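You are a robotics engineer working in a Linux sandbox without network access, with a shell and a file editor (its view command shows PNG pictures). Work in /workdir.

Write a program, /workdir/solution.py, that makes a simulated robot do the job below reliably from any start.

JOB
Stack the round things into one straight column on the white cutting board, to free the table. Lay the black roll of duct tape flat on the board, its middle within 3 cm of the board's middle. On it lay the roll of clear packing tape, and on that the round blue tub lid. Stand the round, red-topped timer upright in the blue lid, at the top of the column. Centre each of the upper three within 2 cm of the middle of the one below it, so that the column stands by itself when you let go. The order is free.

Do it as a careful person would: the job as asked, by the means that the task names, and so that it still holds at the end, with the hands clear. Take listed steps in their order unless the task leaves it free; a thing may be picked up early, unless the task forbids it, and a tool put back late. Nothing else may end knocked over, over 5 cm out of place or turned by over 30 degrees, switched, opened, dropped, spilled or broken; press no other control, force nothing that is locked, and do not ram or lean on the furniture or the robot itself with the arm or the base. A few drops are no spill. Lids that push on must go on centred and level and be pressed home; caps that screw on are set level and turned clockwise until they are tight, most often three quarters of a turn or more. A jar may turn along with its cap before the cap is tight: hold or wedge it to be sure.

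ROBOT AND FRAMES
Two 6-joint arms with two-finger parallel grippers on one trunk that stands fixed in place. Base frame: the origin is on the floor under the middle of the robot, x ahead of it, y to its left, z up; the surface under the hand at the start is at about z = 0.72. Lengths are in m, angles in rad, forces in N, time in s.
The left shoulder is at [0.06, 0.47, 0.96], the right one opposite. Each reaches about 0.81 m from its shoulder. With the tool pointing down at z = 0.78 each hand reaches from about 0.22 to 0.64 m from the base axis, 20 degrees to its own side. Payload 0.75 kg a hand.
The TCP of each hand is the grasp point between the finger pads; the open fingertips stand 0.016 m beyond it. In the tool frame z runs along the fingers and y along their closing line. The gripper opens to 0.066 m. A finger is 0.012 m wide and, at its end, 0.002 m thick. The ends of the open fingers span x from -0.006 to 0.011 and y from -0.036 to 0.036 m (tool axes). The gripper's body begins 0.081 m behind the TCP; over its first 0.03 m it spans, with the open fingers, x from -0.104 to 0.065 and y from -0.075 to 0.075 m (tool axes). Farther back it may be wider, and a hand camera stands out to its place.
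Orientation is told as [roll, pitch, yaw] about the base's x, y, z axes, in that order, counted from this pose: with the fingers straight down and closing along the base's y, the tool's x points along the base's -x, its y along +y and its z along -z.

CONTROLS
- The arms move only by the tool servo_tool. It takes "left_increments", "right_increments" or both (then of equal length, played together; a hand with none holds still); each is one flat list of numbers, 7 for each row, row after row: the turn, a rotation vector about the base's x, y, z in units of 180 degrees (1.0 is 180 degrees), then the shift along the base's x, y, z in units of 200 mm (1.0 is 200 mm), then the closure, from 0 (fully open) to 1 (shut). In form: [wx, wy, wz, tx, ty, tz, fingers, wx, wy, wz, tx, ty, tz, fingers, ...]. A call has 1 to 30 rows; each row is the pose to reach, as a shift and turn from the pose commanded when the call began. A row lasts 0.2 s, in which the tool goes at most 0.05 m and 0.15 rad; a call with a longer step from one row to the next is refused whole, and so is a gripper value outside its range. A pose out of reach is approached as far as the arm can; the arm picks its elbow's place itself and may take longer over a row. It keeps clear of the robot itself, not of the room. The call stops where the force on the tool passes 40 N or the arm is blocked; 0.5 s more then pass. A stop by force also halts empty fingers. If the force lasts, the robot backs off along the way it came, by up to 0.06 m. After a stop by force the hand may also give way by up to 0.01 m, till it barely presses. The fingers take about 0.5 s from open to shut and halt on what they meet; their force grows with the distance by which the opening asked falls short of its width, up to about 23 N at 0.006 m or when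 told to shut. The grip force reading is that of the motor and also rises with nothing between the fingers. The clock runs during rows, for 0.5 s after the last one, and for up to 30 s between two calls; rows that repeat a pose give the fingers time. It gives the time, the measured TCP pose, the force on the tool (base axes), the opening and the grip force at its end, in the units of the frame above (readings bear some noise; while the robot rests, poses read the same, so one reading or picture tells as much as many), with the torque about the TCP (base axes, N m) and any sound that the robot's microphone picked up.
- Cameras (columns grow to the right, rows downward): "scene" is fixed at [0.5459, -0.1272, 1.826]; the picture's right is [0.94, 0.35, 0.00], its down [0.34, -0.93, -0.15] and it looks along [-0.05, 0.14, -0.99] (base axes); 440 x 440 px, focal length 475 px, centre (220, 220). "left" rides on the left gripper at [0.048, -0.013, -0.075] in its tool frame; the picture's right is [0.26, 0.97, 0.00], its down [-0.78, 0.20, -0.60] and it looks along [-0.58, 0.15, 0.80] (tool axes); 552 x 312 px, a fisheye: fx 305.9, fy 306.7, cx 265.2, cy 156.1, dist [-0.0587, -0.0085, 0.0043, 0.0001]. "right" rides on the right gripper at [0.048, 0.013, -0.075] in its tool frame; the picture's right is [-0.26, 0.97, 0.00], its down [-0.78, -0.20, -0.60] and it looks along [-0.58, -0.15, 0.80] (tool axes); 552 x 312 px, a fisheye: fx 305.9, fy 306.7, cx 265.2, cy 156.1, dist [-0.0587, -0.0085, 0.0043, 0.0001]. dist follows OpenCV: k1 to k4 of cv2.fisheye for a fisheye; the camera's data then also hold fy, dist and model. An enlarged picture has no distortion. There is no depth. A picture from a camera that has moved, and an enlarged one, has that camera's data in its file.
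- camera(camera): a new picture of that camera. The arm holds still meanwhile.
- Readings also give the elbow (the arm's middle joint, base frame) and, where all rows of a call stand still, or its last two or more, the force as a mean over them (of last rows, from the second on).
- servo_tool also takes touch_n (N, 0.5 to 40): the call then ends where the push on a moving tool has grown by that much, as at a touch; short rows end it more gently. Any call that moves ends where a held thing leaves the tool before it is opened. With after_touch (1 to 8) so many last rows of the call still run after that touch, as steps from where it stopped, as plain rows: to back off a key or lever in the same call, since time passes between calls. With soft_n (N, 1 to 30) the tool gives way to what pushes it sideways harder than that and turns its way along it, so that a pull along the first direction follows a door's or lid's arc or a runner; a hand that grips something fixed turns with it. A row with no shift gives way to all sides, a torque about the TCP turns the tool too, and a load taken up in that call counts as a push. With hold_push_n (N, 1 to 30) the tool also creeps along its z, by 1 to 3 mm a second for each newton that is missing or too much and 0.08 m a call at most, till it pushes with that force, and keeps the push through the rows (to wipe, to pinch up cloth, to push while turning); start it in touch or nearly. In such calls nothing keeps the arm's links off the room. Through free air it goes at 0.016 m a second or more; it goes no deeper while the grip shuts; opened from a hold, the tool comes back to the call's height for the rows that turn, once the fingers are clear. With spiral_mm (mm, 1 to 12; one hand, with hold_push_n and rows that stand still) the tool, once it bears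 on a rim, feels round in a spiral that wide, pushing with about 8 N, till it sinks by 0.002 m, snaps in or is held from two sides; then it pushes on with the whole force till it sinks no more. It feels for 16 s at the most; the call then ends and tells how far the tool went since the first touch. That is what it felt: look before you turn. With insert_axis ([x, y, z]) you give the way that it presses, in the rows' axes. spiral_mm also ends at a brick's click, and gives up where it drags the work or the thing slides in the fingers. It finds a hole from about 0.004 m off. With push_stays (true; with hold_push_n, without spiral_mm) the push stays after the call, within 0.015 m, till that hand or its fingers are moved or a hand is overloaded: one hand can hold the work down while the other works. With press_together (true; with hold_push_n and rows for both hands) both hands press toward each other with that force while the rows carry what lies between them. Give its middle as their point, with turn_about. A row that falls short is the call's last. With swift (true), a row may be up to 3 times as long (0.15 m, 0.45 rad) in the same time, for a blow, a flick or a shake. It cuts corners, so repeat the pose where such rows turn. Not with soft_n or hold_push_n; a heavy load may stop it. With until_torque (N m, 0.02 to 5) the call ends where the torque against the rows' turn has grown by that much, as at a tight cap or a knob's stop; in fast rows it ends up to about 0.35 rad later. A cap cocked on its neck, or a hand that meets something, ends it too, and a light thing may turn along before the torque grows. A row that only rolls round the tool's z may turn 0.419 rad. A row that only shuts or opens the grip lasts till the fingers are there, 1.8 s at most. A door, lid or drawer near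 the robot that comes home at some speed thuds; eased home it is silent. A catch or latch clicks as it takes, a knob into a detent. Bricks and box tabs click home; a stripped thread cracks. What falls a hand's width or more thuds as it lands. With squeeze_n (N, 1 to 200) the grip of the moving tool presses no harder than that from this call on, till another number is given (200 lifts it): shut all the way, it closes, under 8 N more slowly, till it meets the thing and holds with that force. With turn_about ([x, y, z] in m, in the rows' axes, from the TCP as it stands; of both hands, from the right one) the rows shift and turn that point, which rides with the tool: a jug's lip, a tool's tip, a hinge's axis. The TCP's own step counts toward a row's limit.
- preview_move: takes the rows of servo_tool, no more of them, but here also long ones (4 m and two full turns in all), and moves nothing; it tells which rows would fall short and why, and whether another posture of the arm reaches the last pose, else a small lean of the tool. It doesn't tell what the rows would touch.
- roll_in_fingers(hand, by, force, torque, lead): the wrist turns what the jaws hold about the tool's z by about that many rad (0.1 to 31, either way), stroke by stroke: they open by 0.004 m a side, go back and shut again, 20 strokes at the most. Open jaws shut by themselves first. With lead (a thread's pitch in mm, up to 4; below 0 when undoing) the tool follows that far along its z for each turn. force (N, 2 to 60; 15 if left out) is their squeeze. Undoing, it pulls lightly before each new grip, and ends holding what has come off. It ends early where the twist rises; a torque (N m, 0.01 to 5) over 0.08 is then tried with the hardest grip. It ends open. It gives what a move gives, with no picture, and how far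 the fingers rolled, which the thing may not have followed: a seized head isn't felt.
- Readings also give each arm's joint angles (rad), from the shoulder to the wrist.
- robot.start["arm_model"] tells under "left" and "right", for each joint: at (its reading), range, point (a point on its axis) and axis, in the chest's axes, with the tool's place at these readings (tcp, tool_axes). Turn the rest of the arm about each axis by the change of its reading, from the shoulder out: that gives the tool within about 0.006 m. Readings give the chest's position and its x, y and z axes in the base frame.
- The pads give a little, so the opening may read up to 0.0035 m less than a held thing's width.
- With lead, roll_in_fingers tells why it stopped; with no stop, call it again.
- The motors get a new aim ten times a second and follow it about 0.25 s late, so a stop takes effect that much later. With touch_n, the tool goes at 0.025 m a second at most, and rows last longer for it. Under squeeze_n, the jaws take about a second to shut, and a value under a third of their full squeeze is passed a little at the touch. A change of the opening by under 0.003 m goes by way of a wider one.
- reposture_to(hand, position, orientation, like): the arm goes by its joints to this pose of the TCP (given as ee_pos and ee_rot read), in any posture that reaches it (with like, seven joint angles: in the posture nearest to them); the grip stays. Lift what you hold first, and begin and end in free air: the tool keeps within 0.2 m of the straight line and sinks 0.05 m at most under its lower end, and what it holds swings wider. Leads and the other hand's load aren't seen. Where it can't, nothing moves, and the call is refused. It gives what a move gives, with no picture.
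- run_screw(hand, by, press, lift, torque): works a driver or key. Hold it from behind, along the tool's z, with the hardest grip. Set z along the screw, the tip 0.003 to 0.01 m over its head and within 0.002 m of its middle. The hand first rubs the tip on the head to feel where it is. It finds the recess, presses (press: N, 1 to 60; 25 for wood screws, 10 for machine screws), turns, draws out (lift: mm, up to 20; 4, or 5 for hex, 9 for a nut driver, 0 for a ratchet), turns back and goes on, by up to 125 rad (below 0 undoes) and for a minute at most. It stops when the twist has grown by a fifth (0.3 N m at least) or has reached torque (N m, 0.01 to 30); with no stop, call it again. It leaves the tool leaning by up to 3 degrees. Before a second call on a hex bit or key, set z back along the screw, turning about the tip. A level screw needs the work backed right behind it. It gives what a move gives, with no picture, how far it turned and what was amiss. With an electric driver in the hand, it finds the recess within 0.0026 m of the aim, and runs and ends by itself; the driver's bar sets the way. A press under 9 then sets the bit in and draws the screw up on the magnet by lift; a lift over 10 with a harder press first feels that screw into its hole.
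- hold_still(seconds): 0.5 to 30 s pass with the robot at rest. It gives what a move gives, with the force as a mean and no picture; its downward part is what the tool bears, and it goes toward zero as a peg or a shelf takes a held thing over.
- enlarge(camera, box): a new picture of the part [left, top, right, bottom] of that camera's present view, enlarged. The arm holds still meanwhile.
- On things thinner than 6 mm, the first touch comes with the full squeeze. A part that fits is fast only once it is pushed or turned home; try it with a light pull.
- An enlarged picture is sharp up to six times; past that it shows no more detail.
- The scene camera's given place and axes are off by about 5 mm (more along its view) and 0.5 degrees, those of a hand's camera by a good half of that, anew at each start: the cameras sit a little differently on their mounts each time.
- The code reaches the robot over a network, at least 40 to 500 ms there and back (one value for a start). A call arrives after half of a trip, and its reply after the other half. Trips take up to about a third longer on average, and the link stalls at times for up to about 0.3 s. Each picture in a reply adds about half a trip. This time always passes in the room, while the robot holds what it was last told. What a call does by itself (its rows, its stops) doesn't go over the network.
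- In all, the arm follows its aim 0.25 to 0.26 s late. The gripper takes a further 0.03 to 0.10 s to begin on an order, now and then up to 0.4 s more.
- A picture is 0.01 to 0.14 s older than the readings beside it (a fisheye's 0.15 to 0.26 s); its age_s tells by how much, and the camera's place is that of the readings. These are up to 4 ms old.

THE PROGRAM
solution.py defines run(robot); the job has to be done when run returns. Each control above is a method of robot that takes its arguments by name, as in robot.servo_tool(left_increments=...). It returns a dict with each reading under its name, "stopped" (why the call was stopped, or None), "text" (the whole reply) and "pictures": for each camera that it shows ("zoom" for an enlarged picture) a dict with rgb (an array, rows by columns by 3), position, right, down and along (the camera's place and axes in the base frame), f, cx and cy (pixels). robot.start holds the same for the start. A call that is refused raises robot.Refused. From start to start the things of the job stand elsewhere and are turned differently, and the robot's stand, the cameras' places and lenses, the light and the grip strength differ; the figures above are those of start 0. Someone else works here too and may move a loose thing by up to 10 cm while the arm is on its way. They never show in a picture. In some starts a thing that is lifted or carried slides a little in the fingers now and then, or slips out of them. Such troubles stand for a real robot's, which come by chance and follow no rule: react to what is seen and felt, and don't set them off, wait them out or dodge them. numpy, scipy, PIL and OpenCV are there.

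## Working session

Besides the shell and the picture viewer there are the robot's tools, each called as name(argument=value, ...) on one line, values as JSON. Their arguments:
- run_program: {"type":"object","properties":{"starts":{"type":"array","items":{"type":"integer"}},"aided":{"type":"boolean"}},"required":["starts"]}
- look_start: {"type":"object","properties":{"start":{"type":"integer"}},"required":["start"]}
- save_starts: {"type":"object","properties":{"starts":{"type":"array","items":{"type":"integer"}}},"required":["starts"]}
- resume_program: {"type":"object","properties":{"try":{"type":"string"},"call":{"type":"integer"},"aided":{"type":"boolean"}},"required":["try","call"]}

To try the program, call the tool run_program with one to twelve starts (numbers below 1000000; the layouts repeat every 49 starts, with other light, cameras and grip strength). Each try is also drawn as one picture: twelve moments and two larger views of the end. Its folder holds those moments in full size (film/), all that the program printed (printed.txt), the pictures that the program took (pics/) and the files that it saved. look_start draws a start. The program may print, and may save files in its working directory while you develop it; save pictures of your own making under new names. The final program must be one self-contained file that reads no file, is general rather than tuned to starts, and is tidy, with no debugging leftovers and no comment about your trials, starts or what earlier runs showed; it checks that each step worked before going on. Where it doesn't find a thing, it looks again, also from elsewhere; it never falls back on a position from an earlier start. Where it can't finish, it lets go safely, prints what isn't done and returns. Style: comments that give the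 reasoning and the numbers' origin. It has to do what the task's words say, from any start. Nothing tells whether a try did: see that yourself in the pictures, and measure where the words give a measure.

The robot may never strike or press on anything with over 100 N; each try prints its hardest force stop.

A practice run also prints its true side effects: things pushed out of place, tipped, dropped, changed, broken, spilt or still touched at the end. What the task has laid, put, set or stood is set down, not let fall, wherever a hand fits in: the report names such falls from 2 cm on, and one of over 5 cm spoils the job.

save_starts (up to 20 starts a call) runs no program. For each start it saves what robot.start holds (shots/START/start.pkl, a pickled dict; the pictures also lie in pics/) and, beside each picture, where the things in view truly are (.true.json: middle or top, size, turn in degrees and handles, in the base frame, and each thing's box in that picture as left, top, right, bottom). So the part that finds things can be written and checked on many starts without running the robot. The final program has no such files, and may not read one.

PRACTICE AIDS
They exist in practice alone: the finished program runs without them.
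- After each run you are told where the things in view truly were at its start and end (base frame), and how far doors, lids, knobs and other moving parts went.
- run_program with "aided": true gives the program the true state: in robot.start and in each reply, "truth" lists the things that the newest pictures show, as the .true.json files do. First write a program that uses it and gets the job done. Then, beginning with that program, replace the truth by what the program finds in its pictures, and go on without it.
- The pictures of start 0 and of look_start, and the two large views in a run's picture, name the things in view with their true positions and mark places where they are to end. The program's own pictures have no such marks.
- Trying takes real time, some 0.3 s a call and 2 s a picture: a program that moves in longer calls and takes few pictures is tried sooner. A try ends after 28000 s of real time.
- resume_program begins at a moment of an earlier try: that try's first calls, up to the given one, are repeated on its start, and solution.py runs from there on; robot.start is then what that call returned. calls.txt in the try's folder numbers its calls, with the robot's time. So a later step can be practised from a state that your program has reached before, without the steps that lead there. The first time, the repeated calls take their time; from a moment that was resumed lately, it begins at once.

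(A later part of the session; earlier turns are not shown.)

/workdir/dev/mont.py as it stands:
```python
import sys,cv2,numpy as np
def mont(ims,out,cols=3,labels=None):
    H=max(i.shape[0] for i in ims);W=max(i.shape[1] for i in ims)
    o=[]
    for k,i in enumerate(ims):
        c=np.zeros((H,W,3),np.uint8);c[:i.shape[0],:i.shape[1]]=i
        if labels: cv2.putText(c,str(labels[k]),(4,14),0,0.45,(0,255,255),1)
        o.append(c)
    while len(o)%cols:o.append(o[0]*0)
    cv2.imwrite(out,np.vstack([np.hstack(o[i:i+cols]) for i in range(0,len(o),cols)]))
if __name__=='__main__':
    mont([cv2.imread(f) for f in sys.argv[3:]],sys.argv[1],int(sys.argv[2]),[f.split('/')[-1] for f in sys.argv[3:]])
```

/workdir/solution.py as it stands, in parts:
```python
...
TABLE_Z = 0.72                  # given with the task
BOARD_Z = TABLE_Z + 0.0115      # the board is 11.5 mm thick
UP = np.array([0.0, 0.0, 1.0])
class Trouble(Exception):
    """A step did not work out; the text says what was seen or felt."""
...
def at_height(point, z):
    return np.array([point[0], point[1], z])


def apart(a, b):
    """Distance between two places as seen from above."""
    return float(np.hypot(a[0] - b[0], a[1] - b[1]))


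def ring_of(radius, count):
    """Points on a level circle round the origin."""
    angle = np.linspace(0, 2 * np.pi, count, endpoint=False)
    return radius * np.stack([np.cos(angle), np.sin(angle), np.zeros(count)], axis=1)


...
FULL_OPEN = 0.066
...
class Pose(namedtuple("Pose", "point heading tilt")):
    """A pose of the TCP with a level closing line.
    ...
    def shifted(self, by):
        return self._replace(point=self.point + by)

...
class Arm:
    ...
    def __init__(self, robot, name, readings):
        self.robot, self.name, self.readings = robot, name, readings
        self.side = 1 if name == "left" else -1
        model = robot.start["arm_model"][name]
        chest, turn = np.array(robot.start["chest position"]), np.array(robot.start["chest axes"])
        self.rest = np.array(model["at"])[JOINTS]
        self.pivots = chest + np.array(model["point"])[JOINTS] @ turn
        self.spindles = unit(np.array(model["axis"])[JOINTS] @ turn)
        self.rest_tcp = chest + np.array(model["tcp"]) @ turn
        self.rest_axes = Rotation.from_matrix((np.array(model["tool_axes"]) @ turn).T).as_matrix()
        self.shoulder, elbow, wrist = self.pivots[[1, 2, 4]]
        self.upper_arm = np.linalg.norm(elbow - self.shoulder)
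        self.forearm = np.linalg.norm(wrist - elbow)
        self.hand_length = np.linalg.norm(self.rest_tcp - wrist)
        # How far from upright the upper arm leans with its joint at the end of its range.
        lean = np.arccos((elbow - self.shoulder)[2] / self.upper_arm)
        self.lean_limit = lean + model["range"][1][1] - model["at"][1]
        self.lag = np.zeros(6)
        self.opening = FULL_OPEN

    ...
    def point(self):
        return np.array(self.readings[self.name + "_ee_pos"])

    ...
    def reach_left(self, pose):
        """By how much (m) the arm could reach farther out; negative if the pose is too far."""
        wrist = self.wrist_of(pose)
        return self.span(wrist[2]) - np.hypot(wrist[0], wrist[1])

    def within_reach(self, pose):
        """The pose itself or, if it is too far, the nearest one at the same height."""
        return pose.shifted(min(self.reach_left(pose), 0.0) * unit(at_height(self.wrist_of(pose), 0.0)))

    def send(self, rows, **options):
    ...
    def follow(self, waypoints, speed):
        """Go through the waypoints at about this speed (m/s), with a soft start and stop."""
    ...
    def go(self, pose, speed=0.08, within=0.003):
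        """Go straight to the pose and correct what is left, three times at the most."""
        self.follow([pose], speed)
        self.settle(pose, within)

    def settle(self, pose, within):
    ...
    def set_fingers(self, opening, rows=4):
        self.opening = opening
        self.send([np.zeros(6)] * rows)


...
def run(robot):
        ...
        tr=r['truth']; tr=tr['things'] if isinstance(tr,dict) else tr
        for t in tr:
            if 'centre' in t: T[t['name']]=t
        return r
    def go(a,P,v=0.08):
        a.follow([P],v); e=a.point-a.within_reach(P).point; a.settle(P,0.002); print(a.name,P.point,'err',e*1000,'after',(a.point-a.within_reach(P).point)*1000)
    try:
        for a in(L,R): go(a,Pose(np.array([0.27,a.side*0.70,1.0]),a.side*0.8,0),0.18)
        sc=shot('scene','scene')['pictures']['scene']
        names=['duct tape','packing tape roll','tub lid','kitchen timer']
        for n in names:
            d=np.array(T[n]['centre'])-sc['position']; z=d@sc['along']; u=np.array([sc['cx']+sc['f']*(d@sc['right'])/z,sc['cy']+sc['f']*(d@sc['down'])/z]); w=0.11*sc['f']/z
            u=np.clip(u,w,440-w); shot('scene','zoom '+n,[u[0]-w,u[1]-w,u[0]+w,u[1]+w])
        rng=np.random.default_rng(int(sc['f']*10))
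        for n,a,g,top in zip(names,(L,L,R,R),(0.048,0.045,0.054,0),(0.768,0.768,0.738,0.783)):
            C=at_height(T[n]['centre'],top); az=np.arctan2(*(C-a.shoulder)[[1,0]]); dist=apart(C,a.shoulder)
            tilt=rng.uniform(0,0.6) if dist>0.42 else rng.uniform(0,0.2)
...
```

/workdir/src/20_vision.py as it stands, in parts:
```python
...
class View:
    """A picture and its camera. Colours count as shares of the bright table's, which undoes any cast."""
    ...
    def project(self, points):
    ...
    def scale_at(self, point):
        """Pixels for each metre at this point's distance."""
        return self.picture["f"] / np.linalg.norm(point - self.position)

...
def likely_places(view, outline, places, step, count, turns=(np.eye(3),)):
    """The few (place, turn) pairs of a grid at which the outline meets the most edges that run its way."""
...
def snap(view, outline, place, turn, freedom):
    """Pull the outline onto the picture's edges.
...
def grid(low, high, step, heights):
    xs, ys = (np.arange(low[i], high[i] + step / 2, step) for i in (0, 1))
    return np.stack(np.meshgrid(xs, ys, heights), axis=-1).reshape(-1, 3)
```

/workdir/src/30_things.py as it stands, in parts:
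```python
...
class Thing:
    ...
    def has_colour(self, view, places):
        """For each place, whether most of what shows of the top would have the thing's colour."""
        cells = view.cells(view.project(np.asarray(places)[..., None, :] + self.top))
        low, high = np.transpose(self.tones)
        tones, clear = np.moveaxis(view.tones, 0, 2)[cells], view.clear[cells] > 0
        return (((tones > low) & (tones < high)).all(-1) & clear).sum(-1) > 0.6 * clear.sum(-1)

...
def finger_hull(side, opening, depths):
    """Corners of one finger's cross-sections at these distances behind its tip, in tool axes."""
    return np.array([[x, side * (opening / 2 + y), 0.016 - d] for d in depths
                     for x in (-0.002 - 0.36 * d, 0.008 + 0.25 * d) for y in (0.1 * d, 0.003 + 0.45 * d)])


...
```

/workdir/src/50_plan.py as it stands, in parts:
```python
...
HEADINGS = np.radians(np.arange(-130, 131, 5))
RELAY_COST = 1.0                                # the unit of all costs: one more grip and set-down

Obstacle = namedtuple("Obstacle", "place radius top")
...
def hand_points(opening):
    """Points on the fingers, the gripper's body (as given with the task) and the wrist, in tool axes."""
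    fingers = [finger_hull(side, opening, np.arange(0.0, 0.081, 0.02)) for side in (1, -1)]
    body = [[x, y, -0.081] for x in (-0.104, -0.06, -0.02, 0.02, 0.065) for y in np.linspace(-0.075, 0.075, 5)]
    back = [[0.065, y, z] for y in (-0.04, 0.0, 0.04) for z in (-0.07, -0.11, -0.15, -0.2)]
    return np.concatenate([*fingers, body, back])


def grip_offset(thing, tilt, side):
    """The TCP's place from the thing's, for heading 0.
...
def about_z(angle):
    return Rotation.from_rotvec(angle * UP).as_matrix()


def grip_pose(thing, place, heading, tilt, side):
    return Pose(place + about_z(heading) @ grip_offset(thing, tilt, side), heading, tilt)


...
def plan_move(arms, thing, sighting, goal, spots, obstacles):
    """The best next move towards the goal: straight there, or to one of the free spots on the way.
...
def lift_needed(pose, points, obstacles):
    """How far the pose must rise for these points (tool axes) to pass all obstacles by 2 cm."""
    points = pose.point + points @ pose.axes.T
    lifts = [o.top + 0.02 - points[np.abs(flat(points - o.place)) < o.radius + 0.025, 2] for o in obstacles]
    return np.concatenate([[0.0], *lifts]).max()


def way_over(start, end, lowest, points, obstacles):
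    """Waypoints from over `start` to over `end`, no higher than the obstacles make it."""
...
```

```bash
cd /workdir && python - <<'E'
s=open('src/50_plan.py').read()
s=s.replace('''to pass all obstacles by 2 cm."""''','''to pass over all obstacles."""''').replace("o.top + 0.02 - points[","o.top + CLEARANCE - points[")
s=s.replace('''RELAY_COST = 1.0 ''','''CLEARANCE = 0.028                               # a long move errs by 1 cm, and a pinched ring droops as much
RELAY_COST = 1.0 ''')
open('src/50_plan.py','w').write(s)
E
cat > src/60_hand.py <<'E'


# ----------------------------------------------------------------------------------------------
# The hands: looking closely, gripping, carrying and setting down
# ----------------------------------------------------------------------------------------------

TRAVEL_Z = 0.94         # for empty hands: over the finished column (0.89) and all else on the table


class Hand(Arm):
    """An arm with its gripper and camera. Its places are those of its own readings."""

    def __init__(self, robot, name, readings):
        super().__init__(robot, name, readings)
        picture = robot.start["pictures"][name]
        self.camera_place = (picture["position"] - self.point) @ self.axes
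        self.camera_axes = View(picture).axes @ self.axes
        # The camera sits some millimetres off its given place; the fingers in its picture tell how.
        view = View(picture, self.camera_place, self.camera_axes)
        shifts = grid([-0.01, -0.01], [0.01, 0.01], 0.002, np.arange(-0.012, 0.0121, 0.002))
        fits = [snap(view, FINGERS, *start, np.array([0.01, 0.01, 0.01, 0, 0, 0]))
                for start in likely_places(view, FINGERS, shifts, 0.002, 1)]
        self.camera_shift = next((-fit.place for fit in fits if fit.support > 0.6), np.zeros(3))

    def look(self):
        """A picture from the hand's camera, with the fingers masked out."""
        picture = self.robot.camera(camera=self.name)["pictures"][self.name]
        axes = np.array([picture[k] for k in ("right", "down", "along")]).T @ self.camera_axes
        view = View(picture, picture["position"] + axes @ self.camera_shift)
        tcp = picture["position"] - axes @ self.camera_place
        for side in (1, -1):
            for depths in ((0.0, 0.02), (0.02, 0.04), (0.04, 0.06), (0.06, 0.075)):
                corners = view.project(tcp + finger_hull(side, self.width, depths) @ axes.T)
                cv2.fillConvexPoly(view.clear, cv2.convexHull(corners.astype(np.int32)), 0)
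        view.clear = cv2.erode(view.clear, np.ones((9, 9), np.uint8))
        return view

    def sight(self, thing, guess, spread, grip):
        """The thing's place, as it must be taken for a grip at the offset `grip` to meet it.

        The hand's true lean is some degrees off the readings, so the thing seems to lean; the
        place is that of a level thing whose gripped part lies where this one's does.
        """
        places = grid(guess - spread, guess + spread, 0.004, guess[2] + np.array([-0.009, 0.0, 0.009]))
        fit = thing.fit(self.look(), places, 0.004, np.array([0.01, 0.01, 0.01, 0.05, 0.05, 0]))
        if fit is None:
            raise Trouble(f"the {self.name} hand's camera does not show the {thing.name} where it was")
        return fit.place + fit.turn @ grip - grip

    def travel(self, pose, obstacles=()):
        """Take the empty hand up, across and down to the pose."""
        points = hand_points(FULL_OPEN)
        pose = self.within_reach(pose)
        pose = pose.shifted(lift_needed(pose, points, obstacles) * UP)
        self.follow([*way_over(self.pose, pose, TRAVEL_Z, points, obstacles), pose], 0.16)
        self.settle(pose, 0.008)

    def park(self):
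        """Go out to the side, clear of the things and of the scene camera's view of them."""
        home = Pose(np.array([0.27, self.side * 0.70, 1.0]), self.side * 0.8, 0.0)
        if np.linalg.norm(self.point - home.point) > 0.03:
            self.travel(home)
        if self.width < FULL_OPEN - 0.002:
            self.set_fingers(FULL_OPEN)

    def holds(self, thing):
        return self.opening == 0.0 and thing.held_width[0] < self.width < thing.held_width[1]

    @staticmethod
    def way_out(thing, pose):
        """From a grip to where the open fingers are clear of the thing."""
        if thing.wall:
            return -pose.axes[:, 2] * (thing.height - thing.tip_height + 0.018) / np.cos(pose.tilt)
        # The timer leaves 2 mm to each finger. Coming from behind, a finger that touches it only
        # nudges it into line; from above it would jam on the cap.
        return 0.025 * UP - 0.05 * pose.ahead

    def pick(self, thing, place, plan, obstacles):
        """Measure the thing from afar and from near by, and grip it. Returns its place."""
        def pose_at(place):
            return grip_pose(thing, place, plan.pick_heading, plan.tilt, plan.side)

        grip = about_z(plan.pick_heading) @ [0.0, plan.side * thing.wall, thing.height - 0.01]
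        # This far ahead of the fingers, the whole of a thing's top shows between and over them.
        far = Pose(place + thing.height * UP, plan.pick_heading, min(plan.tilt, 0.4))
        self.travel(far.shifted(-far.axes @ [-0.046, 0.0, 0.10]), obstacles)
        seen = self.sight(thing, place, 0.04, grip)
        if apart(seen, place) > 0.04:
            raise Trouble(f"the {thing.name} has been moved")
        way_out = self.way_out(thing, pose_at(seen))
        self.follow([pose_at(seen).shifted(way_out + 0.03 * UP), pose_at(seen).shifted(way_out)], 0.08)
        for _ in range(3):
            self.settle(pose_at(seen).shifted(way_out), 0.002)
            before, seen = seen, self.sight(thing, seen, 0.016, grip)
            if np.linalg.norm(seen - before) < 0.005:
                break
        if self.reach_left(pose_at(seen)) < -0.004:
            raise Trouble(f"the {thing.name} lies beyond the reach of this grip")
        if thing.opening < FULL_OPEN:
            self.set_fingers(thing.opening)
        self.settle(pose_at(seen).shifted(way_out), 0.002)
        self.go(pose_at(seen), 0.035, 0.003)
        self.set_fingers(0.0, rows=6)
        if not self.holds(thing):
            width = self.width
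            self.release(thing)
            raise Trouble(f"the fingers closed to {width * 1000:.1f} mm, which is no grip on the {thing.name}")
        return seen

    def carry(self, thing, pose, plan, obstacles):
        """Take the held thing, low over the table, to just over this pose."""
        offset, lean = grip_offset(thing, plan.tilt, plan.side), Pose(0, 0.0, plan.tilt).axes
        foot = np.concatenate([ring_of(thing.radius, 16), ring_of(thing.radius / 2, 6)])
        points = np.concatenate([hand_points(self.width), (foot - offset) @ lean])
        start, end = self.pose._replace(tilt=plan.tilt).shifted(0.02 * UP), pose.shifted(0.02 * UP)
        self.follow([*way_over(start, end, BOARD_Z + CLEARANCE + offset[2], points, obstacles), end], 0.08)
        self.settle(end, 0.002)
        if not self.holds(thing):
            raise Trouble(f"the {thing.name} is no longer in the fingers")

    def feel_down(self, most):
        """Lower the hand until it stays behind its command. Returns whether it did within `most`.

        The force readings are swamped by friction, but the joints are soft: at about 1 N for each
        millimetre, 5 mm tell that the weight has been taken over, and press very little.
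        """
        step, behind = 0.003, 0.0
        for _ in range(int(most / step)):
            before = self.point[2]
            self.send([np.array([0, 0, 0, 0, 0, -step])])
            # Forgetting a little at each step keeps the slow changes of friction from adding up.
            behind = max(behind + step - (before - self.point[2]) - 0.0004, 0.0)
            if behind > 0.004:
                self.send([np.array([0, 0, 0, 0, 0, behind])] * 2)
                return True
        return False

    def set_down(self, thing, pose):
        """Set the held thing down at this pose, by feel."""
        self.go(pose.shifted(0.011 * UP), 0.025, 0.003)
        if not self.feel_down(0.036):
            raise Trouble(f"the {thing.name} met nothing to stand on")

    def release(self, thing):
        """Open the fingers and draw them out the way they came in."""
        pose = self.pose
        self.set_fingers(thing.opening)
        clear = pose.shifted(self.way_out(thing, pose))
        self.follow([clear, clear.shifted(0.02 * UP)], 0.04)
E
cat > src/70_job.py <<'E'


# ----------------------------------------------------------------------------------------------
# The scene camera
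# ----------------------------------------------------------------------------------------------

Sighting = namedtuple("Sighting", "place lean view")
TABLE_AREA = ([0.15, -0.7], [0.95, 0.7])    # from the robot's bench to beyond the arms' reach


class Scene:
    """The table as the fixed camera sees it. Its places may all be off by 2 cm, but alike."""

    def __init__(self, robot):
        self.robot = robot
        self.camera_shift = np.zeros(3)
        self.view = self.board = None

    def look(self):
        picture = self.robot.camera(camera="scene")["pictures"]["scene"]
        self.view = View(picture, picture["position"] + self.camera_shift)

    def close_up(self, place):
        """An enlarged picture of 13 cm to each side of this place."""
        half = 0.13 * self.view.scale_at(place)
        middle = np.clip(self.view.project(place), half, np.array(self.view.clear.shape[::-1]) - half)
        box = [int(round(x)) for x in (*(middle - half), *(middle + half))]
        picture = self.robot.enlarge(camera="scene", box=box)["pictures"]["zoom"]
        return View(picture, picture["position"] + self.camera_shift)

    def find_board(self):
        """Find the board. Its known size and height also correct the camera's height."""
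        turns = [about_z(angle) for angle in np.radians(np.arange(-90, 90, 5))]
        places = grid([0.3, -0.35], [0.8, 0.35], 0.015, [BOARD_Z])
        fits = [snap(self.view, BOARD, *start, np.array([0.02, 0.02, 0.01, 0, 0, 0.1]))
                for start in likely_places(self.view, BOARD, places, 0.015, 4, turns)]
        fits = [f for f in fits if f.support > 0.65 and f.in_view > 0.6 and abs(f.place[2] - BOARD_Z) < 0.04]
        if not fits:
            raise Trouble("the cutting board does not show in the scene camera")
        fit = max(fits, key=lambda f: f.support)
        self.camera_shift += (BOARD_Z - fit.place[2]) * UP
        self.board = fit._replace(place=at_height(fit.place, BOARD_Z))
        self.look()

    def ground_at(self, place):
        on_board = (np.abs((place - self.board.place) @ self.board.turn)[:2] < BOARD_HALF).all()
        return BOARD_Z if on_board else TABLE_Z

    def measure(self, thing, guess):
        """The thing within 4 cm of the guess, from an enlarged picture, or None."""
        view = self.close_up(guess + thing.height * UP)
        heights = {self.ground_at(guess), guess[2]}
        fit = thing.fit(view, grid(guess - 0.04, guess + 0.04, 0.003, list(heights)), 0.003,
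                        np.array([0.01, 0.01, 0.01, 0.03, 0.03, 0]))
        if fit is None:
            return None
        # Its size in the picture tells its height within 1 cm: enough to tell what it stands on.
        top = fit.place + thing.height * fit.turn[:, 2]
        foot = top[2] - thing.height
        height = min((self.ground_at(top), level_of(thing)), key=lambda z: abs(z - foot))
        if abs(height - foot) > 0.02:
            height = foot
        if height < TABLE_Z:
            return None
        ray = top - view.position
        place = at_height(top + ray * (height - foot) / ray[2], height)
        return Sighting(place, np.arccos(min(fit.turn[2, 2], 1.0)), view)

    def search(self, thing, view):
        """Try the likeliest places of a wide view, one after the other."""
        places = grid(*TABLE_AREA, 0.008, [TABLE_Z])
        if self.board is not None:
            middle = self.board.place
            places = np.concatenate([places, grid(middle - 0.06, middle + 0.06, 0.008, [level_of(thing)])])
        for place, _ in likely_places(view, thing.outline, places[thing.has_colour(view, places)], 0.008, 4):
            sighting = self.measure(thing, place)
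            if sighting:
                return sighting
        return None


def level_of(thing):
    """The height of the thing's foot in the finished column."""
    return BOARD_Z + sum(lower.seat for lower in COLUMN[:COLUMN.index(thing)])


# ----------------------------------------------------------------------------------------------
# The job
# ----------------------------------------------------------------------------------------------

MOST_MOVES = 24         # a plain run takes four to eight


class Job:
    """Look, make the one move that is due, and look again, until the column stands."""

    def __init__(self, robot):
        readings = dict(robot.start)
        self.hands = [Hand(robot, name, readings) for name in ("left", "right")]
        self.scene = Scene(robot)
        self.seen = {}                                  # each thing's latest sighting
        self.links = []                                 # (hand, place in the scene, the hand's offset there)
        self.set_downs = dict.fromkeys(COLUMN, 0)       # how often each has been put on the column

    def link(self, hand, place, hand_place):
        """Note where a hand's readings put a place of the scene; it replaces older notes from near by."""
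        self.links = [link for link in self.links if apart(link[1], place) > 0.08]
        self.links.append((hand, place, at_height(hand_place - place, 0.0)))

    def for_hand(self, hand, place):
        """A place of the scene in the hand's readings, judged mostly by the nearest notes."""
        if not self.links:
            return place
        weights = [(2 if other is hand else 1) / (apart(there, place) ** 2 + 0.05 ** 2) for other, there, _ in self.links]
        return place + np.average([offset for _, _, offset in self.links], axis=0, weights=weights)

    def rests_on(self, upper, lower):
        a, b = self.seen[upper].place, self.seen[lower].place
        return upper is not lower and a[2] > b[2] + lower.seat - 0.001 and apart(a, b) < lower.radius

    def survey(self):
        """With the hands parked, bring all sightings up to date, from the column's top down."""
        for hand in self.hands:
            hand.park()
        self.scene.look()
        if self.scene.board is None:
            self.scene.find_board()
        for thing in reversed(COLUMN):
            last = self.seen.get(thing)
            if last and thing is not LID and any(self.rests_on(other, thing) for other in self.seen):
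                continue                # a roll under something does not show; the lid's rim always does
            sighting = last and self.scene.measure(thing, last.place) or self.scene.search(thing, self.scene.view)
            if sighting is None:
                raise Trouble(f"the {thing.name} does not show in the scene camera")
            self.seen[thing] = sighting

    def goal_of(self, thing):
        below = self.scene.board if thing is COLUMN[0] else self.seen[COLUMN[COLUMN.index(thing) - 1]]
        return at_height(below.place, level_of(thing))

    def is_in_place(self, thing):
        """Whether it stands level at its height and well within its limit (3 cm or 2 cm).

        What is off by over 0.6 of the limit is set again, once; after that 0.85 will do, which
        still leaves the 3 mm by which the pictures may err.
        """
        sighting, goal = self.seen[thing], self.goal_of(thing)
        limit = (0.03 if thing is COLUMN[0] else 0.02) * (0.6 if self.set_downs[thing] < 2 else 0.85)
        return apart(sighting.place, goal) < limit and abs(sighting.place[2] - goal[2]) < 0.001 and sighting.lean < 0.15

    def next_move(self):
        """The thing to move and its goal, or None for a goal if it is only to make room."""
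        for level, thing in enumerate(COLUMN):
            if self.is_in_place(thing):
                continue
            goal = self.goal_of(thing)
            in_the_way = [other for other in COLUMN[level + 1:] if self.rests_on(other, thing)
                          or apart(self.seen[other].place, goal) < other.radius + thing.radius + 0.005]
            if in_the_way:
                return max(in_the_way, key=lambda other: self.seen[other].place[2]), None
            return thing, goal
        return None, None

    def obstacles(self, things, hand=None):
        places = [self.for_hand(hand, self.seen[t].place) if hand else self.seen[t].place for t in things]
        return [Obstacle(place, t.radius, place[2] + t.height) for t, place in zip(things, places)]

    def free_spots(self, thing):
        """Places on the board, away from its middle and from the other things."""
        board, half = self.scene.board, BOARD_HALF - thing.radius - 0.015
        taken = [board.place] + [sighting.place for other, sighting in self.seen.items() if other is not thing]
        spots = board.place + grid(-half, half, half[1] / 3, [0.0]) @ board.turn.T
        return [spot for spot in spots if all(apart(spot, place) > thing.radius + 0.085 for place in taken)]

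    def move(self, thing, goal):
        """One grip: take the thing to its goal, or to a spot from which another grip can."""
        sighting = self.seen[thing]
        others = [other for other in COLUMN if other is not thing]
        # What the thing stands on, or is to stand on, lies below the fingers in any case.
        beside = [other for other in others if not self.rests_on(thing, other)
                  and not (goal is not None and apart(self.seen[other].place, goal) < 0.04)]
        plan = plan_move(self.hands, thing, sighting, goal, self.free_spots(thing), self.obstacles(beside))
        hand = plan.arm
        origin = hand.pick(thing, self.for_hand(hand, sighting.place), plan, self.obstacles(others, hand))
        self.link(hand, sighting.place, origin)
        target = self.for_hand(hand, plan.goal)
        pose = grip_pose(thing, target, plan.place_heading, plan.tilt, plan.side)
        hand.carry(thing, pose, plan, self.obstacles(others, hand))
        hand.set_down(thing, pose)
        put = target + at_height(hand.point - pose.point, 0.0)
        hand.release(thing)
        self.seen[thing] = sighting._replace(place=plan.goal)
        self.set_downs[thing] += plan.goal is goal
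        self.survey()
        if apart(self.seen[thing].place, plan.goal) < 0.03:
            self.link(hand, self.seen[thing].place, put)

    def do(self):
        stale = True
        for _ in range(MOST_MOVES):
            try:
                if stale:
                    self.survey()
                stale = True
                thing, goal = self.next_move()
                if thing is None:
                    return
                self.move(thing, goal)
                stale = False
            except Trouble as trouble:
                print("Trouble:", trouble)


def run(robot):
    Job(robot).do()
E
cat > dev/wrap.py <<'E'


# ---------------- dev logging ----------------
import pickle as _pk, traceback as _tb
np.set_printoptions(precision=1, suppress=True, linewidth=200)
_L = []; _P = []; _T = {}; _S = dict(t=0.0, n=0, held=None)
_NAMES = {'duct tape': 'duct tape', 'packing tape': 'packing tape roll', 'tub lid': 'tub lid', 'timer': 'kitchen timer'}
def _log(*a): _L.append(f"[{_S['n']:3d} {_S['t']:5.0f}] " + ' '.join(str(x) for x in a))
def _mm(v): return np.round(np.asarray(v) * 1000, 1)
def _true(thing):
    t = _T.get(_NAMES[thing.name])
    if t is None: return np.full(3, np.nan), np.nan
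    return np.array(t['centre']) - [0, 0, t['size'][2] / 2], t.get('tilt')
class _R:
    def __init__(s, r): s.r = r; s.start = r.start; s.Refused = r.Refused
    def __getattr__(s, k):
        def f(**kw):
            r = getattr(s.r, k)(**kw); _S['n'] += 1; _S['t'] = r.get('time_s', _S['t'])
            if r.get('truth'):
                tr = r['truth']; tr = tr['things'] if isinstance(tr, dict) else tr
                for t in tr:
                    if t.get('centre'): _T[t['name']] = t
            if r.get('stopped'): _log('STOP', r['stopped'])
            if r.get('pictures'): _P.append((_S['n'], k, _S['held'], {a: b for a, b in r.items() if a != 'text'}))
            for line in r.get('text', '').split('\n'):
                if 'sound' in line.lower() or 'thud' in line.lower(): _log('SOUND', line)
            return r
        return f
def _wrap(cls, name, after=None, before=None):
    old = getattr(cls, name)
    def new(self, *a, **k):
        if before: before(self, *a, **k)
        r = old(self, *a, **k)
        if after: after(r, self, *a, **k)
        return r
    setattr(cls, name, new)
_wrap(Job, 'survey', lambda r, j: _log('survey', ' | '.join(f"{t.name[:4]} {_mm(j.seen[t].place)} e{_mm(j.seen[t].place - _true(t)[0])} l{np.degrees(j.seen[t].lean):.0f}/{_true(t)[1]} off{apart(j.seen[t].place, j.goal_of(t)) * 1000:.0f}" for t in COLUMN)))
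_wrap(Hand, 'pick', lambda r, h, t, *a: _log('gripped w', _mm(h.width), 'tcp-true', _mm((h.point - _true(t)[0]) @ about_z(h.pose.heading)), 'F', h.readings[h.name + '_finger_force']),
      lambda h, t, p, plan, o: _log('PICK', t.name, h.name, f'cost {plan.cost:.2f} tilt {plan.tilt:.2f} side {plan.side} h {plan.pick_heading:.2f}->{plan.place_heading:.2f}', _mm(p), '->', _mm(plan.goal), 'want', _mm(grip_offset(t, plan.tilt, plan.side))))
_wrap(Hand, 'sight', lambda r, h, t, g, *a: _log('  sight d', _mm(r - g), 'e', _mm(r - _true(t)[0])))
_wrap(Arm, 'settle', lambda r, h, p, w: _L.__setitem__(-1, _L[-1] + f" -> {_mm(h.point - h.within_reach(p).point)}"), lambda h, p, w: _log('    settle', _mm(h.point - h.within_reach(p).point)))
def _held(r, h, t, pose, plan, o):
    _S['held'] = (h.name, t.name, plan.tilt, plan.side, h.width, h.pose, h.camera_shift); h.look(); _S['held'] = None
    _log('carried w', _mm(h.width), 'tcp-true', _mm((h.point - _true(t)[0]) @ about_z(h.pose.heading)), 'tilt', _true(t)[1])
_wrap(Hand, 'carry', _held)
_Z = []
_wrap(Arm, 'send', lambda r, h, rows, **k: _Z.append(h.point[2]))
_wrap(Hand, 'feel_down', lambda r, h, m: _log('  feel', r, _mm(np.diff(_Z))), lambda h, m: (_Z.clear(), _Z.append(h.point[2])))
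_wrap(Hand, 'set_down', lambda r, h, t, p: _log('  down at', _mm(h.point - p.point), 'w', _mm(h.width)))
_run = run; _print = print
def print(*a): _log(*a); _print(*a)
def run(robot):
    try: _run(_R(robot))
    except Exception: _log(_tb.format_exc()); _print(_tb.format_exc()[-600:])
    finally:
        open('log.txt', 'w').write('\n'.join(_L) + '\n'); _pk.dump((robot.start, _P), open('pics.pkl', 'wb'))
E
cat > dev/build.sh <<'E'
#!/bin/bash
cd /workdir; if [ "$1" = final ]; then cat src/*.py > solution.py; else cat src/*.py dev/wrap.py $@ > solution.py; fi; python -m py_compile solution.py && wc -l solution.py
E
chmod +x dev/build.sh; sed -i 's/^MOST_MOVES = 24 /MOST_MOVES = 10 /' src/70_job.py; dev/build.sh; python -m pyflakes solution.py 2>&1 | head
```

```text
1108 solution.py
python3.13: No module named pyflakes
```

run_program(starts=[0,2], aided=true)

```text
start 0: the program crashed; ended at 328 s after 183 calls; force stops 0; side effects: none; picture: runs/007_start0/film.png
truly, at the start (base frame, m): duct tape middle [0.681, 0.3, 0.744], turned -73.0 degrees; cutting board top [0.479, -0.006, 0.731], turned -88.0 degrees; packing tape roll middle [0.332, 0.326, 0.744], turned 116.0 degrees; tub lid middle [0.565, -0.283, 0.729], turned 90.0 degrees; kitchen timer middle [0.354, -0.324, 0.737], turned -108.0 degrees; cutting board middle [0.479, -0.006, 0.726], turned -88.0 degrees; loose tape end middle [0.32, 0.256, 0.744], turned to 0.0 degrees (shut -12.0, open 100.0); steel ruler middle [0.456, 0.201, 0.721], turned -179.0 degrees; tape strip middle [0.594, 0.423, 0.72], turned -110.0 degrees; timer dial middle [0.354, -0.324, 0.768], turned to 0.0 degrees (shut 0.0, open 355.0)
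truly, at the end (base frame, m): duct tape middle [0.481, -0.012, 0.755], turned -110.0 degrees; packing tape roll middle [0.485, -0.014, 0.803], turned -180.0 degrees; tub lid middle [0.481, -0.011, 0.837], turned 102.0 degrees; kitchen timer middle [0.354, -0.324, 0.737], turned -108.0 degrees; tape machine lever middle [0.418, -0.695, 0.833], turned to -0.0 degrees (shut 0.0, open 65.0); tape machine cover middle [0.363, -0.605, 0.799], turned to -0.0 degrees (shut 0.0, open 105.0); glue gun switch middle [0.412, -0.828, 0.83], slid to 0.0 (shut 0.0, open 0.007); glue stick in the gun middle [0.383, -0.877, 0.825], slid to 0.0 (shut 0.0, open 0.055); hot glue gun middle [0.428, -0.8, 0.774], turned 60.0 degrees; glue gun trigger middle [0.422, -0.81, 0.763], turned to -0.0 degrees (shut 0.0, open 20.0); tape machine middle [0.408, -0.605, 0.76], turned -90.0 degrees; pencil middle [0.43, -0.465, 0.724], turned 7.0 degrees; hot glue gun plug middle [0.41, -1.078, 0.86], turned -180.0 degrees; hot glue gun cord middle [0.407, -1.0, 0.744]; five-cornered cardboard offcut middle [0.505, -0.916, 0.722], turned -78.0 degrees; cardboard patch middle [0.6, -0.762, 0.722], turned -5.0 degrees
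truly, parts that move: loose tape end turns from -12 (shut) to 100 (open) degrees: 0 at the start, -6.6 to 0 on the way, -6.6 at the end; timer dial turns from 0 (shut) to 355 (open) degrees: 0 at the start, 0 to 0 on the way, 0 at the end; tape machine lever turns from 0 (shut) to 65 (open) degrees: -0 at the start, -0 to -0 on the way, -0 at the end; tape machine cover turns from 0 (shut) to 105 (open) degrees: -0 at the start, -0 to -0 on the way, -0 at the end; glue gun switch slides from 0 (shut) to 7 (open) mm: 0 at the start, 0 to 0 on the way, 0 at the end; glue stick in the gun slides from 0 (shut) to 55 (open) mm: 0 at the start, 0 to 0 on the way, 0 at the end; glue gun trigger turns from 0 (shut) to 20 (open) degrees: -0 at the start, -0 to -0 on the way, -0 at the end; end of the front tape strip turns from 0 (shut) to 150 (open) degrees: -0.1 at the start, -0.1 to -0.1 on the way, -0.1 at the end
Trouble: the left hand's camera does not show the duct tape where it was
Trouble: the right hand's camera does not show the tub lid where it was
Trouble: the right hand's camera does not show the tub lid where it was
Trouble: the right hand's camera does not show the tub lid where it was
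Trouble: the right hand's camera does not show the tub lid where it was
Trouble: the right hand's camera does not show the tub lid where it was
Traceback (most recent call last):
  File "solution.py", line 1108, in run
    open('log.txt', 'w').write('\n'.join(_L) + '\n'); _pk.dump((robot.start, _P), open('pics.pkl', 'wb'))
                                                      ~~~~~~~~^^^^^^^^^^^^^^^^^^^^^^^^^^^^^^^^^^^^^^^^^^^
_pickle.PicklingError: Can't pickle <class '<run_path>.Pose'>: import of module '<run_path>' failed

start 2: the program crashed; ended at 324 s after 182 calls; force stops 0; side effects: none; picture: runs/007_start2/film.png
truly, at the start (base frame, m): duct tape middle [0.675, 0.358, 0.744], turned 157.0 degrees; cutting board top [0.529, -0.075, 0.731], turned -88.0 degrees; packing tape roll middle [0.492, 0.235, 0.744], turned -102.0 degrees; tub lid middle [0.723, -0.336, 0.729], turned 100.0 degrees; kitchen timer middle [0.491, -0.306, 0.737], turned 41.0 degrees; cutting board middle [0.529, -0.075, 0.726], turned -88.0 degrees; timer dial middle [0.491, -0.306, 0.768], turned to 0.0 degrees (shut 0.0, open 355.0); steel ruler middle [0.506, 0.132, 0.721], turned -180.0 degrees; pencil middle [0.48, -0.415, 0.724], turned 7.0 degrees
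truly, at the end (base frame, m): duct tape middle [0.533, -0.075, 0.755], turned 93.0 degrees; cutting board top [0.529, -0.075, 0.731], turned -88.0 degrees; packing tape roll middle [0.533, -0.076, 0.803], turned -155.0 degrees; tub lid middle [0.766, -0.294, 0.729], turned 100.0 degrees; kitchen timer middle [0.491, -0.306, 0.737], turned 41.0 degrees; tapered cardboard offcut middle [0.859, -0.385, 0.722], turned -10.0 degrees; cardboard strip middle [0.625, -0.435, 0.722], turned 3.0 degrees; small trial ramp middle [0.846, -0.537, 0.774], turned -90.0 degrees; timer dial middle [0.491, -0.306, 0.768], turned to 0.0 degrees (shut 0.0, open 355.0); pencil middle [0.48, -0.415, 0.724], turned 7.0 degrees; loose tape end middle [0.597, -0.091, 0.803], turned to -11.9 degrees (shut -12.0, open 100.0); marker pen middle [0.665, -0.631, 0.729], turned -55.0 degrees; cutting board middle [0.529, -0.075, 0.726], turned -88.0 degrees; tape machine middle [0.458, -0.555, 0.76], turned -90.0 degrees; bowling lane middle [0.837, -0.67, 0.772], turned -90.0 degrees; cardboard patch middle [0.65, -0.712, 0.722], turned -5.0 degrees
truly, parts that move: timer dial turns from 0 (shut) to 355 (open) degrees: 0 at the start, 0 to 0 on the way, 0 at the end; tape machine lever turns from 0 (shut) to 65 (open) degrees: -0 at the start, -0 to -0 on the way, -0 at the end; glue gun switch slides from 0 (shut) to 7 (open) mm: 0 at the start, 0 to 0 on the way, 0 at the end; glue stick in the gun slides from 0 (shut) to 55 (open) mm: 0 at the start, 0 to 0 on the way, 0 at the end; tape machine cover turns from 0 (shut) to 105 (open) degrees: -0 at the start, -0 to -0 on the way, -0 at the end; glue gun trigger turns from 0 (shut) to 20 (open) degrees: -0 at the start, -0 to -0 on the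 way, -0 at the end; loose tape end turns from -12 (shut) to 100 (open) degrees: 0 at the start, -12 to 0 on the way, -11.9 at the end; end of the front tape strip turns from 0 (shut) to 150 (open) degrees: -0.1 at the start, -0.1 to -0.1 on the way, -0.1 at the end
Trouble: the tub lid has been moved
Trouble: the tub lid lies beyond the reach of this grip
Trouble: the tub lid lies beyond the reach of this grip
Trouble: the tub lid lies beyond the reach of this grip
Trouble: the tub lid lies beyond the reach of this grip
Trouble: the tub lid lies beyond the reach of this grip
Traceback (most recent call last):
  File "solution.py", line 1108, in run
    open('log.txt', 'w').write('\n'.join(_L) + '\n'); _pk.dump((robot.start, _P), open('pics.pkl', 'wb'))
                                                      ~~~~~~~~^^^^^^^^^^^^^^^^^^^^^^^^^^^^^^^^^^^^^^^^^^^
_pickle.PicklingError: Can't pickle <class '<run_path>.Pose'>: import of module '<run_path>' failed
```

```bash
cd /workdir && sed -i 's/h.width, h.pose, h.camera_shift/h.width, tuple(h.pose), h.camera_shift/' dev/wrap.py; cut -c1-330 runs/007_start0/log.txt; ls runs/007_start0/pics | tr '\n' ' ' | cut -c1-1200
```

```text
[  1     6]     settle [-1.4  0.7  1.1] -> [-1.4  0.7  1.1]
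[  2    12]     settle [-0.6 -0.6 -0.3] -> [-0.6 -0.6 -0.3]
[  8    12] survey duct [675.3 306.5 720. ] e[-5.7  6.5  0. ] l0/0 off371 | pack [324.2 331.9 720. ] e[-7.8  5.9  0. ] l0/0 off352 | tub  [ 560.4 -279.7  720. ] e[-4.6  3.3  0. ] l1/0 off656 | time [ 348.7 -321.8  720. ] e[-5.3  2.2  0. ] l1/0 off216
[  8    12] PICK duct tape left cost 0.06 tilt 0.38 side 1 h 0.09->-0.70 [675.3 306.5 720. ] -> [471.   -2.6 731.5] want [ 7.1 48.  35.8]
[  9    30]     settle [-1.  -0.6 -2.5] -> [-1.  -0.6 -2.5]
[ 10    30]   sight d [  6.2 -11.4   0.9] e [ 0.5 -4.9  0.9]
[ 11    34]     settle [-1.3  1.1 -4.4] -> [ 0.1 -0.4 -0.7]
[ 13    35] Trouble: the left hand's camera does not show the duct tape where it was
[ 14    41]     settle [ 0.   0.2 -0.7] -> [ 0.   0.2 -0.7]
[ 19    41] survey duct [705.  254.1 720. ] e[-5.   6.1  0. ] l0/0 off347 | pack [324.2 331.9 720. ] e[-7.8  5.9  0. ] l0/0 off389 | tub  [ 560.3 -279.6  720. ] e[-4.7  3.4  0. ] l1/0 off656 | time [ 348.8 -321.8  720. ] e[-5.2  2.2  0. ] l1/0 off216
[ 19    41] PICK duct tape left cost 0.43 tilt 0.60 side 1 h 0.00->-0.79 [705.  254.1 720. ] -> [471.   -2.6 731.5] want [ 9.6 48.  35.7]
[ 20    50]     settle [-0.3 -1.  -1.8] -> [-0.3 -1.  -1.8]
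[ 21    50]   sight d [  5.7 -11.3   1.2] e [ 0.7 -5.1  1.2]
[ 22    53]     settle [-1.1  1.  -4.4] -> [ 0.9 -0.2  0.7]
[ 25    55]   sight d [-1.7  4.5  1.1] e [-0.9 -0.6  2.2]
[ 25    55]     settle [ 2.5 -4.7 -0.4] -> [ 0.3  1.4 -0.2]
[ 28    61]     settle [1.7 0.7 7.8] -> [ 0.3  1.  -0.3]
[ 30    64] gripped w 22.2 tcp-true [ 3.  47.1 36.2] F 23.0
[ 31    70]     settle [-1.1  3.7 -5.4] -> [-0.1  0.8 -2.3]
[ 35    73] carried w 21.9 tcp-true [ 3.4 46.9 36.9] tilt 1
[ 36    75]     settle [ 2.4 -0.7  6.8] -> [0.3 0.4 0.2]
[ 42    80]   feel True [-4.3 -3.4 -1.2  0.3  0. ]
[ 42    80]   down at [ 0.4 -0.4  2.6] w 21.9
[ 45    92]     settle [0.5 0.6 5.9] -> [0.5 0.6 5.9]
[ 50    92] survey duct [475.4  -8.4 731.5] e[-5.6  3.6  0.5] l4/0 off7 | pack [324.3 331.9 720. ] e[-7.7  5.9  0. ] l0/0 off372 | tub  [ 560.3 -279.6  720. ] e[-4.7  3.4  0. ] l1/0 off656 | time [ 348.8 -321.8  720. ] e[-5.2  2.2  0. ] l1/0 off216
[ 50    92] PICK packing tape left cost 0.32 tilt 0.38 side 1 h -1.40->-0.44 [326.2 328.  720. ] -> [475.4  -8.4 779.5] want [ 7.1 45.  35.8]
[ 51   100]     settle [1.9 1.5 4.4] -> [1.9 1.5 4.4]
[ 52   100]   sight d [10.3 -1.8  2.6] e [4.5 0.2 2.6]
[ 53   104]     settle [-0.4  0.3  0.4] -> [-0.4  0.3  0.4]
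[ 54   104]   sight d [-0.8  1.7 -3.8] e [ 3.7  1.8 -1.2]
[ 54   104]     settle [ 0.4 -1.4  4.2] -> [-0.7 -0.1 -1. ]
[ 56   109]     settle [-1.4  0.3 -1.7] -> [-1.4  0.3 -1.7]
[ 57   111] gripped w 15.1 tcp-true [-1.4 46.5 31. ] F 22.6
[ 58   118]     settle [-1.5  1.8 -5.5] -> [ 0.8  0.3 -2.3]
[ 62   121] carried w 15.1 tcp-true [ 0.3 42.2 33. ] tilt 0
[ 63   122]     settle [ 1.2 -0.4  3.2] -> [ 1.2  0.3 -0.1]
[ 74   132]   feel True [-1.2 -2.4 -2.3 -2.3 -2.2 -2.6  0.1  0. ]
[ 74   132]   down at [ 2.7 -1.4 -2. ] w 14.9
[ 77   144]     settle [ 0.4 -1.6  7.3] -> [ 0.4 -1.6  7.3]
[ 81   144] survey duct [475.4  -8.4 731.5] e[-5.6  3.6  0.5] l4/0 off7 | pack [479.8  -8.2 779.5] e[-6.2  3.8  0.5] l0/0 off4 | tub  [ 560.3 -279.7  720. ] e[-4.7  3.3  0. ] l1/0 off283 | time [ 348.8 -321.8  720. ] e[-5.2  2.2  0. ] l1/0 off216
[ 81   144] PICK tub lid right cost 0.04 tilt 0.38 side -1 h 0.35->0.70 [ 561.7 -283.5  720. ] -> [479.8  -8.2 827.5] want [  1.1 -54.   22.8]
[ 82   151]     settle [-2.3  2.   0.3] -> [-2.3  2.   0.3]
[ 83   151] Trouble: the right hand's camera does not show the tub lid where it was
[ 84   157]     settle [-3.1  0.7 -1. ] -> [-3.1  0.7 -1. ]
[ 88   157] survey duct [475.4  -8.4 731.5] e[-5.6  3.6  0.5] l4/0 off7 | pack [479.8  -8.2 779.5] e[-6.2  3.8  0.5] l0/0 off4 | tub  [ 560.3 -279.7  720. ] e[-4.7  3.3  0. ] l1/0 off283 | time [ 348.8 -321.8  720. ] e[-5.2  2.2  0. ] l1/0 off216
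[ 88   157] PICK tub lid right cost 0.05 tilt 0.38 side -1 h 0.26->0.70 [ 561.7 -283.5  720. ] -> [479.8  -8.2 827.5] want [  1.1 -54.   22.8]
[ 89   164]     settle [-0.7 -0.6  0.7] -> [-0.7 -0.6  0.7]
[ 90   164]   sight d [-0.7 -2.  -5.4] e [-4.  -2.5 -5.4]
[ 91   168]     settle [-2.6 -0.6 -2. ] -> [ 1.2 -0.3 -0.3]
[ 93   169]   sight d [-1.  -1.   1.1] e [-5.  -3.6 -4.4]
[ 94   171]     settle [ 3.8 -1.2 -0.9] -> [-0.2  0.2 -0.3]
[ 97   175]     settle [0.5 0.3 3.9] -> [ 1.2 -0.4  0.8]
[ 99   178] gripped w 2.1 tcp-true [ -4.6 -53.9  19.5] F 22.8
[100   184]     settle [ 0.1  0.6 -1.1] -> [ 0.1  0.6 -1.1]
[101   184] carried w 1.8 tcp-true [ -6.8 -56.7  23.2] tilt 3
[102   186]     settle [ 0.1 -0.3 -1.6] -> [ 0.1 -0.3 -1.6]
[109   192]   feel True [-3.4 -1.9 -2.5 -0.9 -1.9 -0.7  0. ]
[109   192]   down at [ 1.5  1.1 -1.9] w 2.2
[112   202]     settle [-0.1  1.7  8.2] -> [ 0.7 -1.8  3.5]
[117   205] survey duct [475.4  -8.4 731.5] e[-5.6  3.6  0.5] l4/0 off7 | pack [479.8  -8.2 779.5] e[-5.2  5.8  0.5] l0/0 off4 | tub  [471.6   3.2 827.5] e[-6.4  3.2 -0.5] l0/0 off14 | time [ 348.8 -321.8  720. ] e[-5.2  2.2  0. ] l1/0 off347
[117   205] PICK tub lid right cost 0.04 tilt 0.38 side 1 h 1.05->0.96 [480.1 -10.1 827.5] -> [479.8  -8.2 827.5] want [ 1.1 54.  22.8]
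[118   212]     settle [-0.2 -0.3  1.5] -> [-0.2 -0.3  1.5]
[119   212]   sight d [ -9.4   3.4 -10.2] e [ -7.3  -6.7 -10.7]
[120   216]     settle [-0.8 -1.6 -3.2] -> [-0.2  0.4 -0.3]
[123   218] Trouble: the right hand's camera does not show the tub lid where it was
[124   225]     settle [ 1.2  0.5 -0.7] -> [ 1.2  0.5 -0.7]
[127   225] survey duct [475.4  -8.4 731.5] e[-5.6  3.6  0.5] l4/0 off7 | pack [479.8  -8.2 779.5] e[-5.2  5.8  0.5] l0/0 off4 | tub  [471.7   3.2 827.5] e[-6.3  3.2 -0.5] l0/0 off14 | time [ 348.8 -321.8  720. ] e[-5.2  2.2  0. ] l1/0 off347
[127   225] PICK tub lid right cost 0.04 tilt 0.38 side 1 h 1.05->0.96 [480.1 -10.1 827.5] -> [479.8  -8.2 827.5] want [ 1.1 54.  22.8]
[128   233]     settle [ 0.  -1.8  0.4] -> [ 0.  -1.8  0.4]
[129   233]   sight d [ -9.5   3.4 -10.3] e [ -7.4  -6.8 -10.8]
[130   236]     settle [-2.1  0.2 -1.7] -> [-0.2 -0.1 -0.4]
[133   238] Trouble: the right hand's camera does not show the tub lid where it was
[134   246]     settle [ 1.1  0.7 -0.8] -> [ 1.1  0.7 -0.8]
[137   246] survey duct [475.4  -8.4 731.5] e[-5.6  3.6  0.5] l4/0 off7 | pack [479.8  -8.2 779.5] e[-5.2  5.8  0.5] l0/0 off4 | tub  [471.6   3.2 827.5] e[-6.4  3.2 -0.5] l0/0 off14 | time [ 348.8 -321.8  720. ] e[-5.2  2.2  0. ] l1/0 off347
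[137   246] PICK tub lid right cost 0.04 tilt 0.38 side 1 h 1.05->0.96 [480.1 -10.1 827.5] -> [479.8  -8.2 827.5] want [ 1.1 54.  22.8]
[138   253]     settle [ 0.2 -0.8  0.7] -> [ 0.2 -0.8  0.7]
[139   253]   sight d [ -9.5   3.3 -10.1] e [ -7.4  -6.9 -10.6]
[140   256]     settle [-0.8  0.6 -1.4] -> [-0.8  0.6 -1.4]
[141   256] Trouble: the right hand's camera does not show the tub lid where it was
[142   264]     settle [-1.  -0.2 -1.9] -> [-1.  -0.2 -1.9]
[145   264] survey duct [475.4  -8.4 731.5] e[-5.6  3.6  0.5] l4/0 off7 | pack [479.8  -8.2 779.5] e[-5.2  5.8  0.5] l0/0 off4 | tub  [471.7   3.2 827.5] e[-6.3  3.2 -0.5] l0/0 off14 | time [ 348.8 -321.8  720. ] e[-5.2  2.2  0. ] l1/0 off347
[145   264] PICK tub lid right cost 0.04 tilt 0.38 side 1 h 1.05->0.96 [480.1 -10.1 827.5] -> [479.8  -8.2 827.5] want [ 1.1 54.  22.8]
[146   271]     settle [-0.4  0.3 -0. ] -> [-0.4  0.3 -0. ]
[147   271]   sight d [-9.4  3.5 -9.9] e [ -7.3  -6.6 -10.4]
[148   274]     settle [-0.7 -0.2 -1.3] -> [-0.7 -0.2 -1.3]
[149   274] Trouble: the right hand's camera does not show the tub lid where it was
[150   282]     settle [-0.1 -0.6 -4.2] -> [-0.1 -0.6 -4.2]
[153   282] survey duct [475.4  -8.4 731.5] e[-5.6  3.6  0.5] l4/0 off7 | pack [479.8  -8.2 779.5] e[-5.2  5.8  0.5] l0/0 off4 | tub  [471.7   3.2 827.5] e[-6.3  3.2 -0.5] l0/0 off14 | time [ 348.8 -321.8  720. ] e[-5.2  2.2  0. ] l1/0 off347
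[153   282] PICK tub lid right cost 0.04 tilt 0.38 side 1 h 1.05->0.96 [480.1 -10.1 827.5] -> [479.8  -8.2 827.5] want [ 1.1 54.  22.8]
[154   289]     settle [-0.9 -0.9 -4.4] -> [-0.9 -0.9 -4.4]
[155   289]   sight d [-10.9   3.1  -8.4] e [-8.8 -7.  -8.9]
[156   292]     settle [-0.8  0.7 -2.2] -> [ 0.9  0.9 -0.1]
[159   294]   sight d [10.9  5.4  6.4] e [ 2.1 -1.6 -2.4]
[159   294]     settle [-9.9 -4.5 -6.5] -> [-0.1 -0.5 -1.9]
[161   296]   sight d [ 0.4 -1.2  0.3] e [ 2.5 -2.8 -2.1]
[162   298]     settle [-0.2  0.9 -1.9] -> [ 0.3 -0.3 -1.4]
[164   302]     settle [ 0.4 -0.1  1.5] -> [ 0.4 -0.1  1.5]
[165   304] gripped w 2.2 tcp-true [ 5.2 46.3 24.1] F 23.0
[166   306]     settle [-1.4 -1.5 -6.4] -> [ 0.2 -0.1 -0.3]
[170   309] carried w 1.9 tcp-true [ 3.4 45.1 27. ] tilt 5
[171   310]     settle [-0.9  0.8  3.6] -> [-0.2 -0.6 -2.3]
[176   315]   feel True [-0.9 -0.3 -0.3]
[176   315]   down at [0.9 0.3 7.2] w 1.9
[179   326]     settle [ 1.4 -0.8  6.6] -> [ 1.4 -0.8  6.6]
[183   327] survey duct [475.4  -8.4 731.5] e[-5.6  3.6  0.5] l4/0 off7 | pack [479.8  -8.2 779.5] e[-5.2  5.8  0.5] l0/0 off4 | tub  [474.6  -7.5 827.5] e[-6.4  3.5 -0.5] l0/0 off5 | time [ 348.8 -321.8  720. ] e[-5.2  2.2  0. ] l1/0 off339
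000_left.json 000_left.png 000_right.json 000_right.png 000_scene.json 000_scene.png 005_scene.json 005_scene.png 006_scene.json 006_scene.png 007_zoom.json 007_zoom.png 008_zoom.json 008_zoom.png 009_zoom.json 009_zoom.png 011_zoom.json 011_zoom.png 014_left.json 014_left.png 017_left.json 017_left.png 020_scene.json 020_scene.png 021_zoom.json 021_zoom.png 022_zoom.json 022_zoom.png 023_zoom.json 023_zoom.png 024_zoom.json 024_zoom.png 027_left.json 027_left.png 032_left.json 032_left.png 044_left.json 044_left.png 058_scene.json 058_scene.png 059_zoom.json 059_zoom.png 060_zoom.json 060_zoom.png 061_zoom.json 061_zoom.png 062_zoom.json 062_zoom.png 065_left.json 065_left.png 067_left.json 067_left.png 077_left.json 077_left.png 096_scene.json 096_scene.png 097_zoom.json 097_zoom.png 098_zoom.json 098_zoom.png 099_zoom.json 099_zoom.png 101_right.json 101_right.png 104_scene.json 104_scene.png 105_zoom.json 105_zoom.png 106_zoom.json 106_zoom.png 107_zoom.json 107_zoom.png 109_right.json 109_right.png 113_right.json 113_right.png 122_right.json 122_right.png 138_scene.json 138_scene.png 139_zoom.json 139_zoom.png 140_zoom.json 140_zoom.png 142_right.json 142_right.png 147_right.j
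```

```bash
cd /workdir && ls runs/007_start0/pics/*right.png | tr '\n' ' '; cd runs/007_start0/pics; python /workdir/dev/mont.py /workdir/dev/a.png 3 032_left.png 044_left.png 077_left.png 101_right.png 109_right.png 113_right.png 122_right.png 142_right.png 147_right.png 096_scene.png 099_zoom.png 139_zoom.png
```

```text
runs/007_start0/pics/000_right.png runs/007_start0/pics/101_right.png runs/007_start0/pics/109_right.png runs/007_start0/pics/113_right.png runs/007_start0/pics/122_right.png runs/007_start0/pics/142_right.png runs/007_start0/pics/147_right.png runs/007_start0/pics/153_right.png runs/007_start0/pics/158_right.png runs/007_start0/pics/164_right.png runs/007_start0/pics/166_right.png runs/007_start0/pics/173_right.png runs/007_start0/pics/175_right.png runs/007_start0/pics/182_right.png runs/007_start0/pics/186_right.png runs/007_start0/pics/188_right.png runs/007_start0/pics/198_right.png 
```

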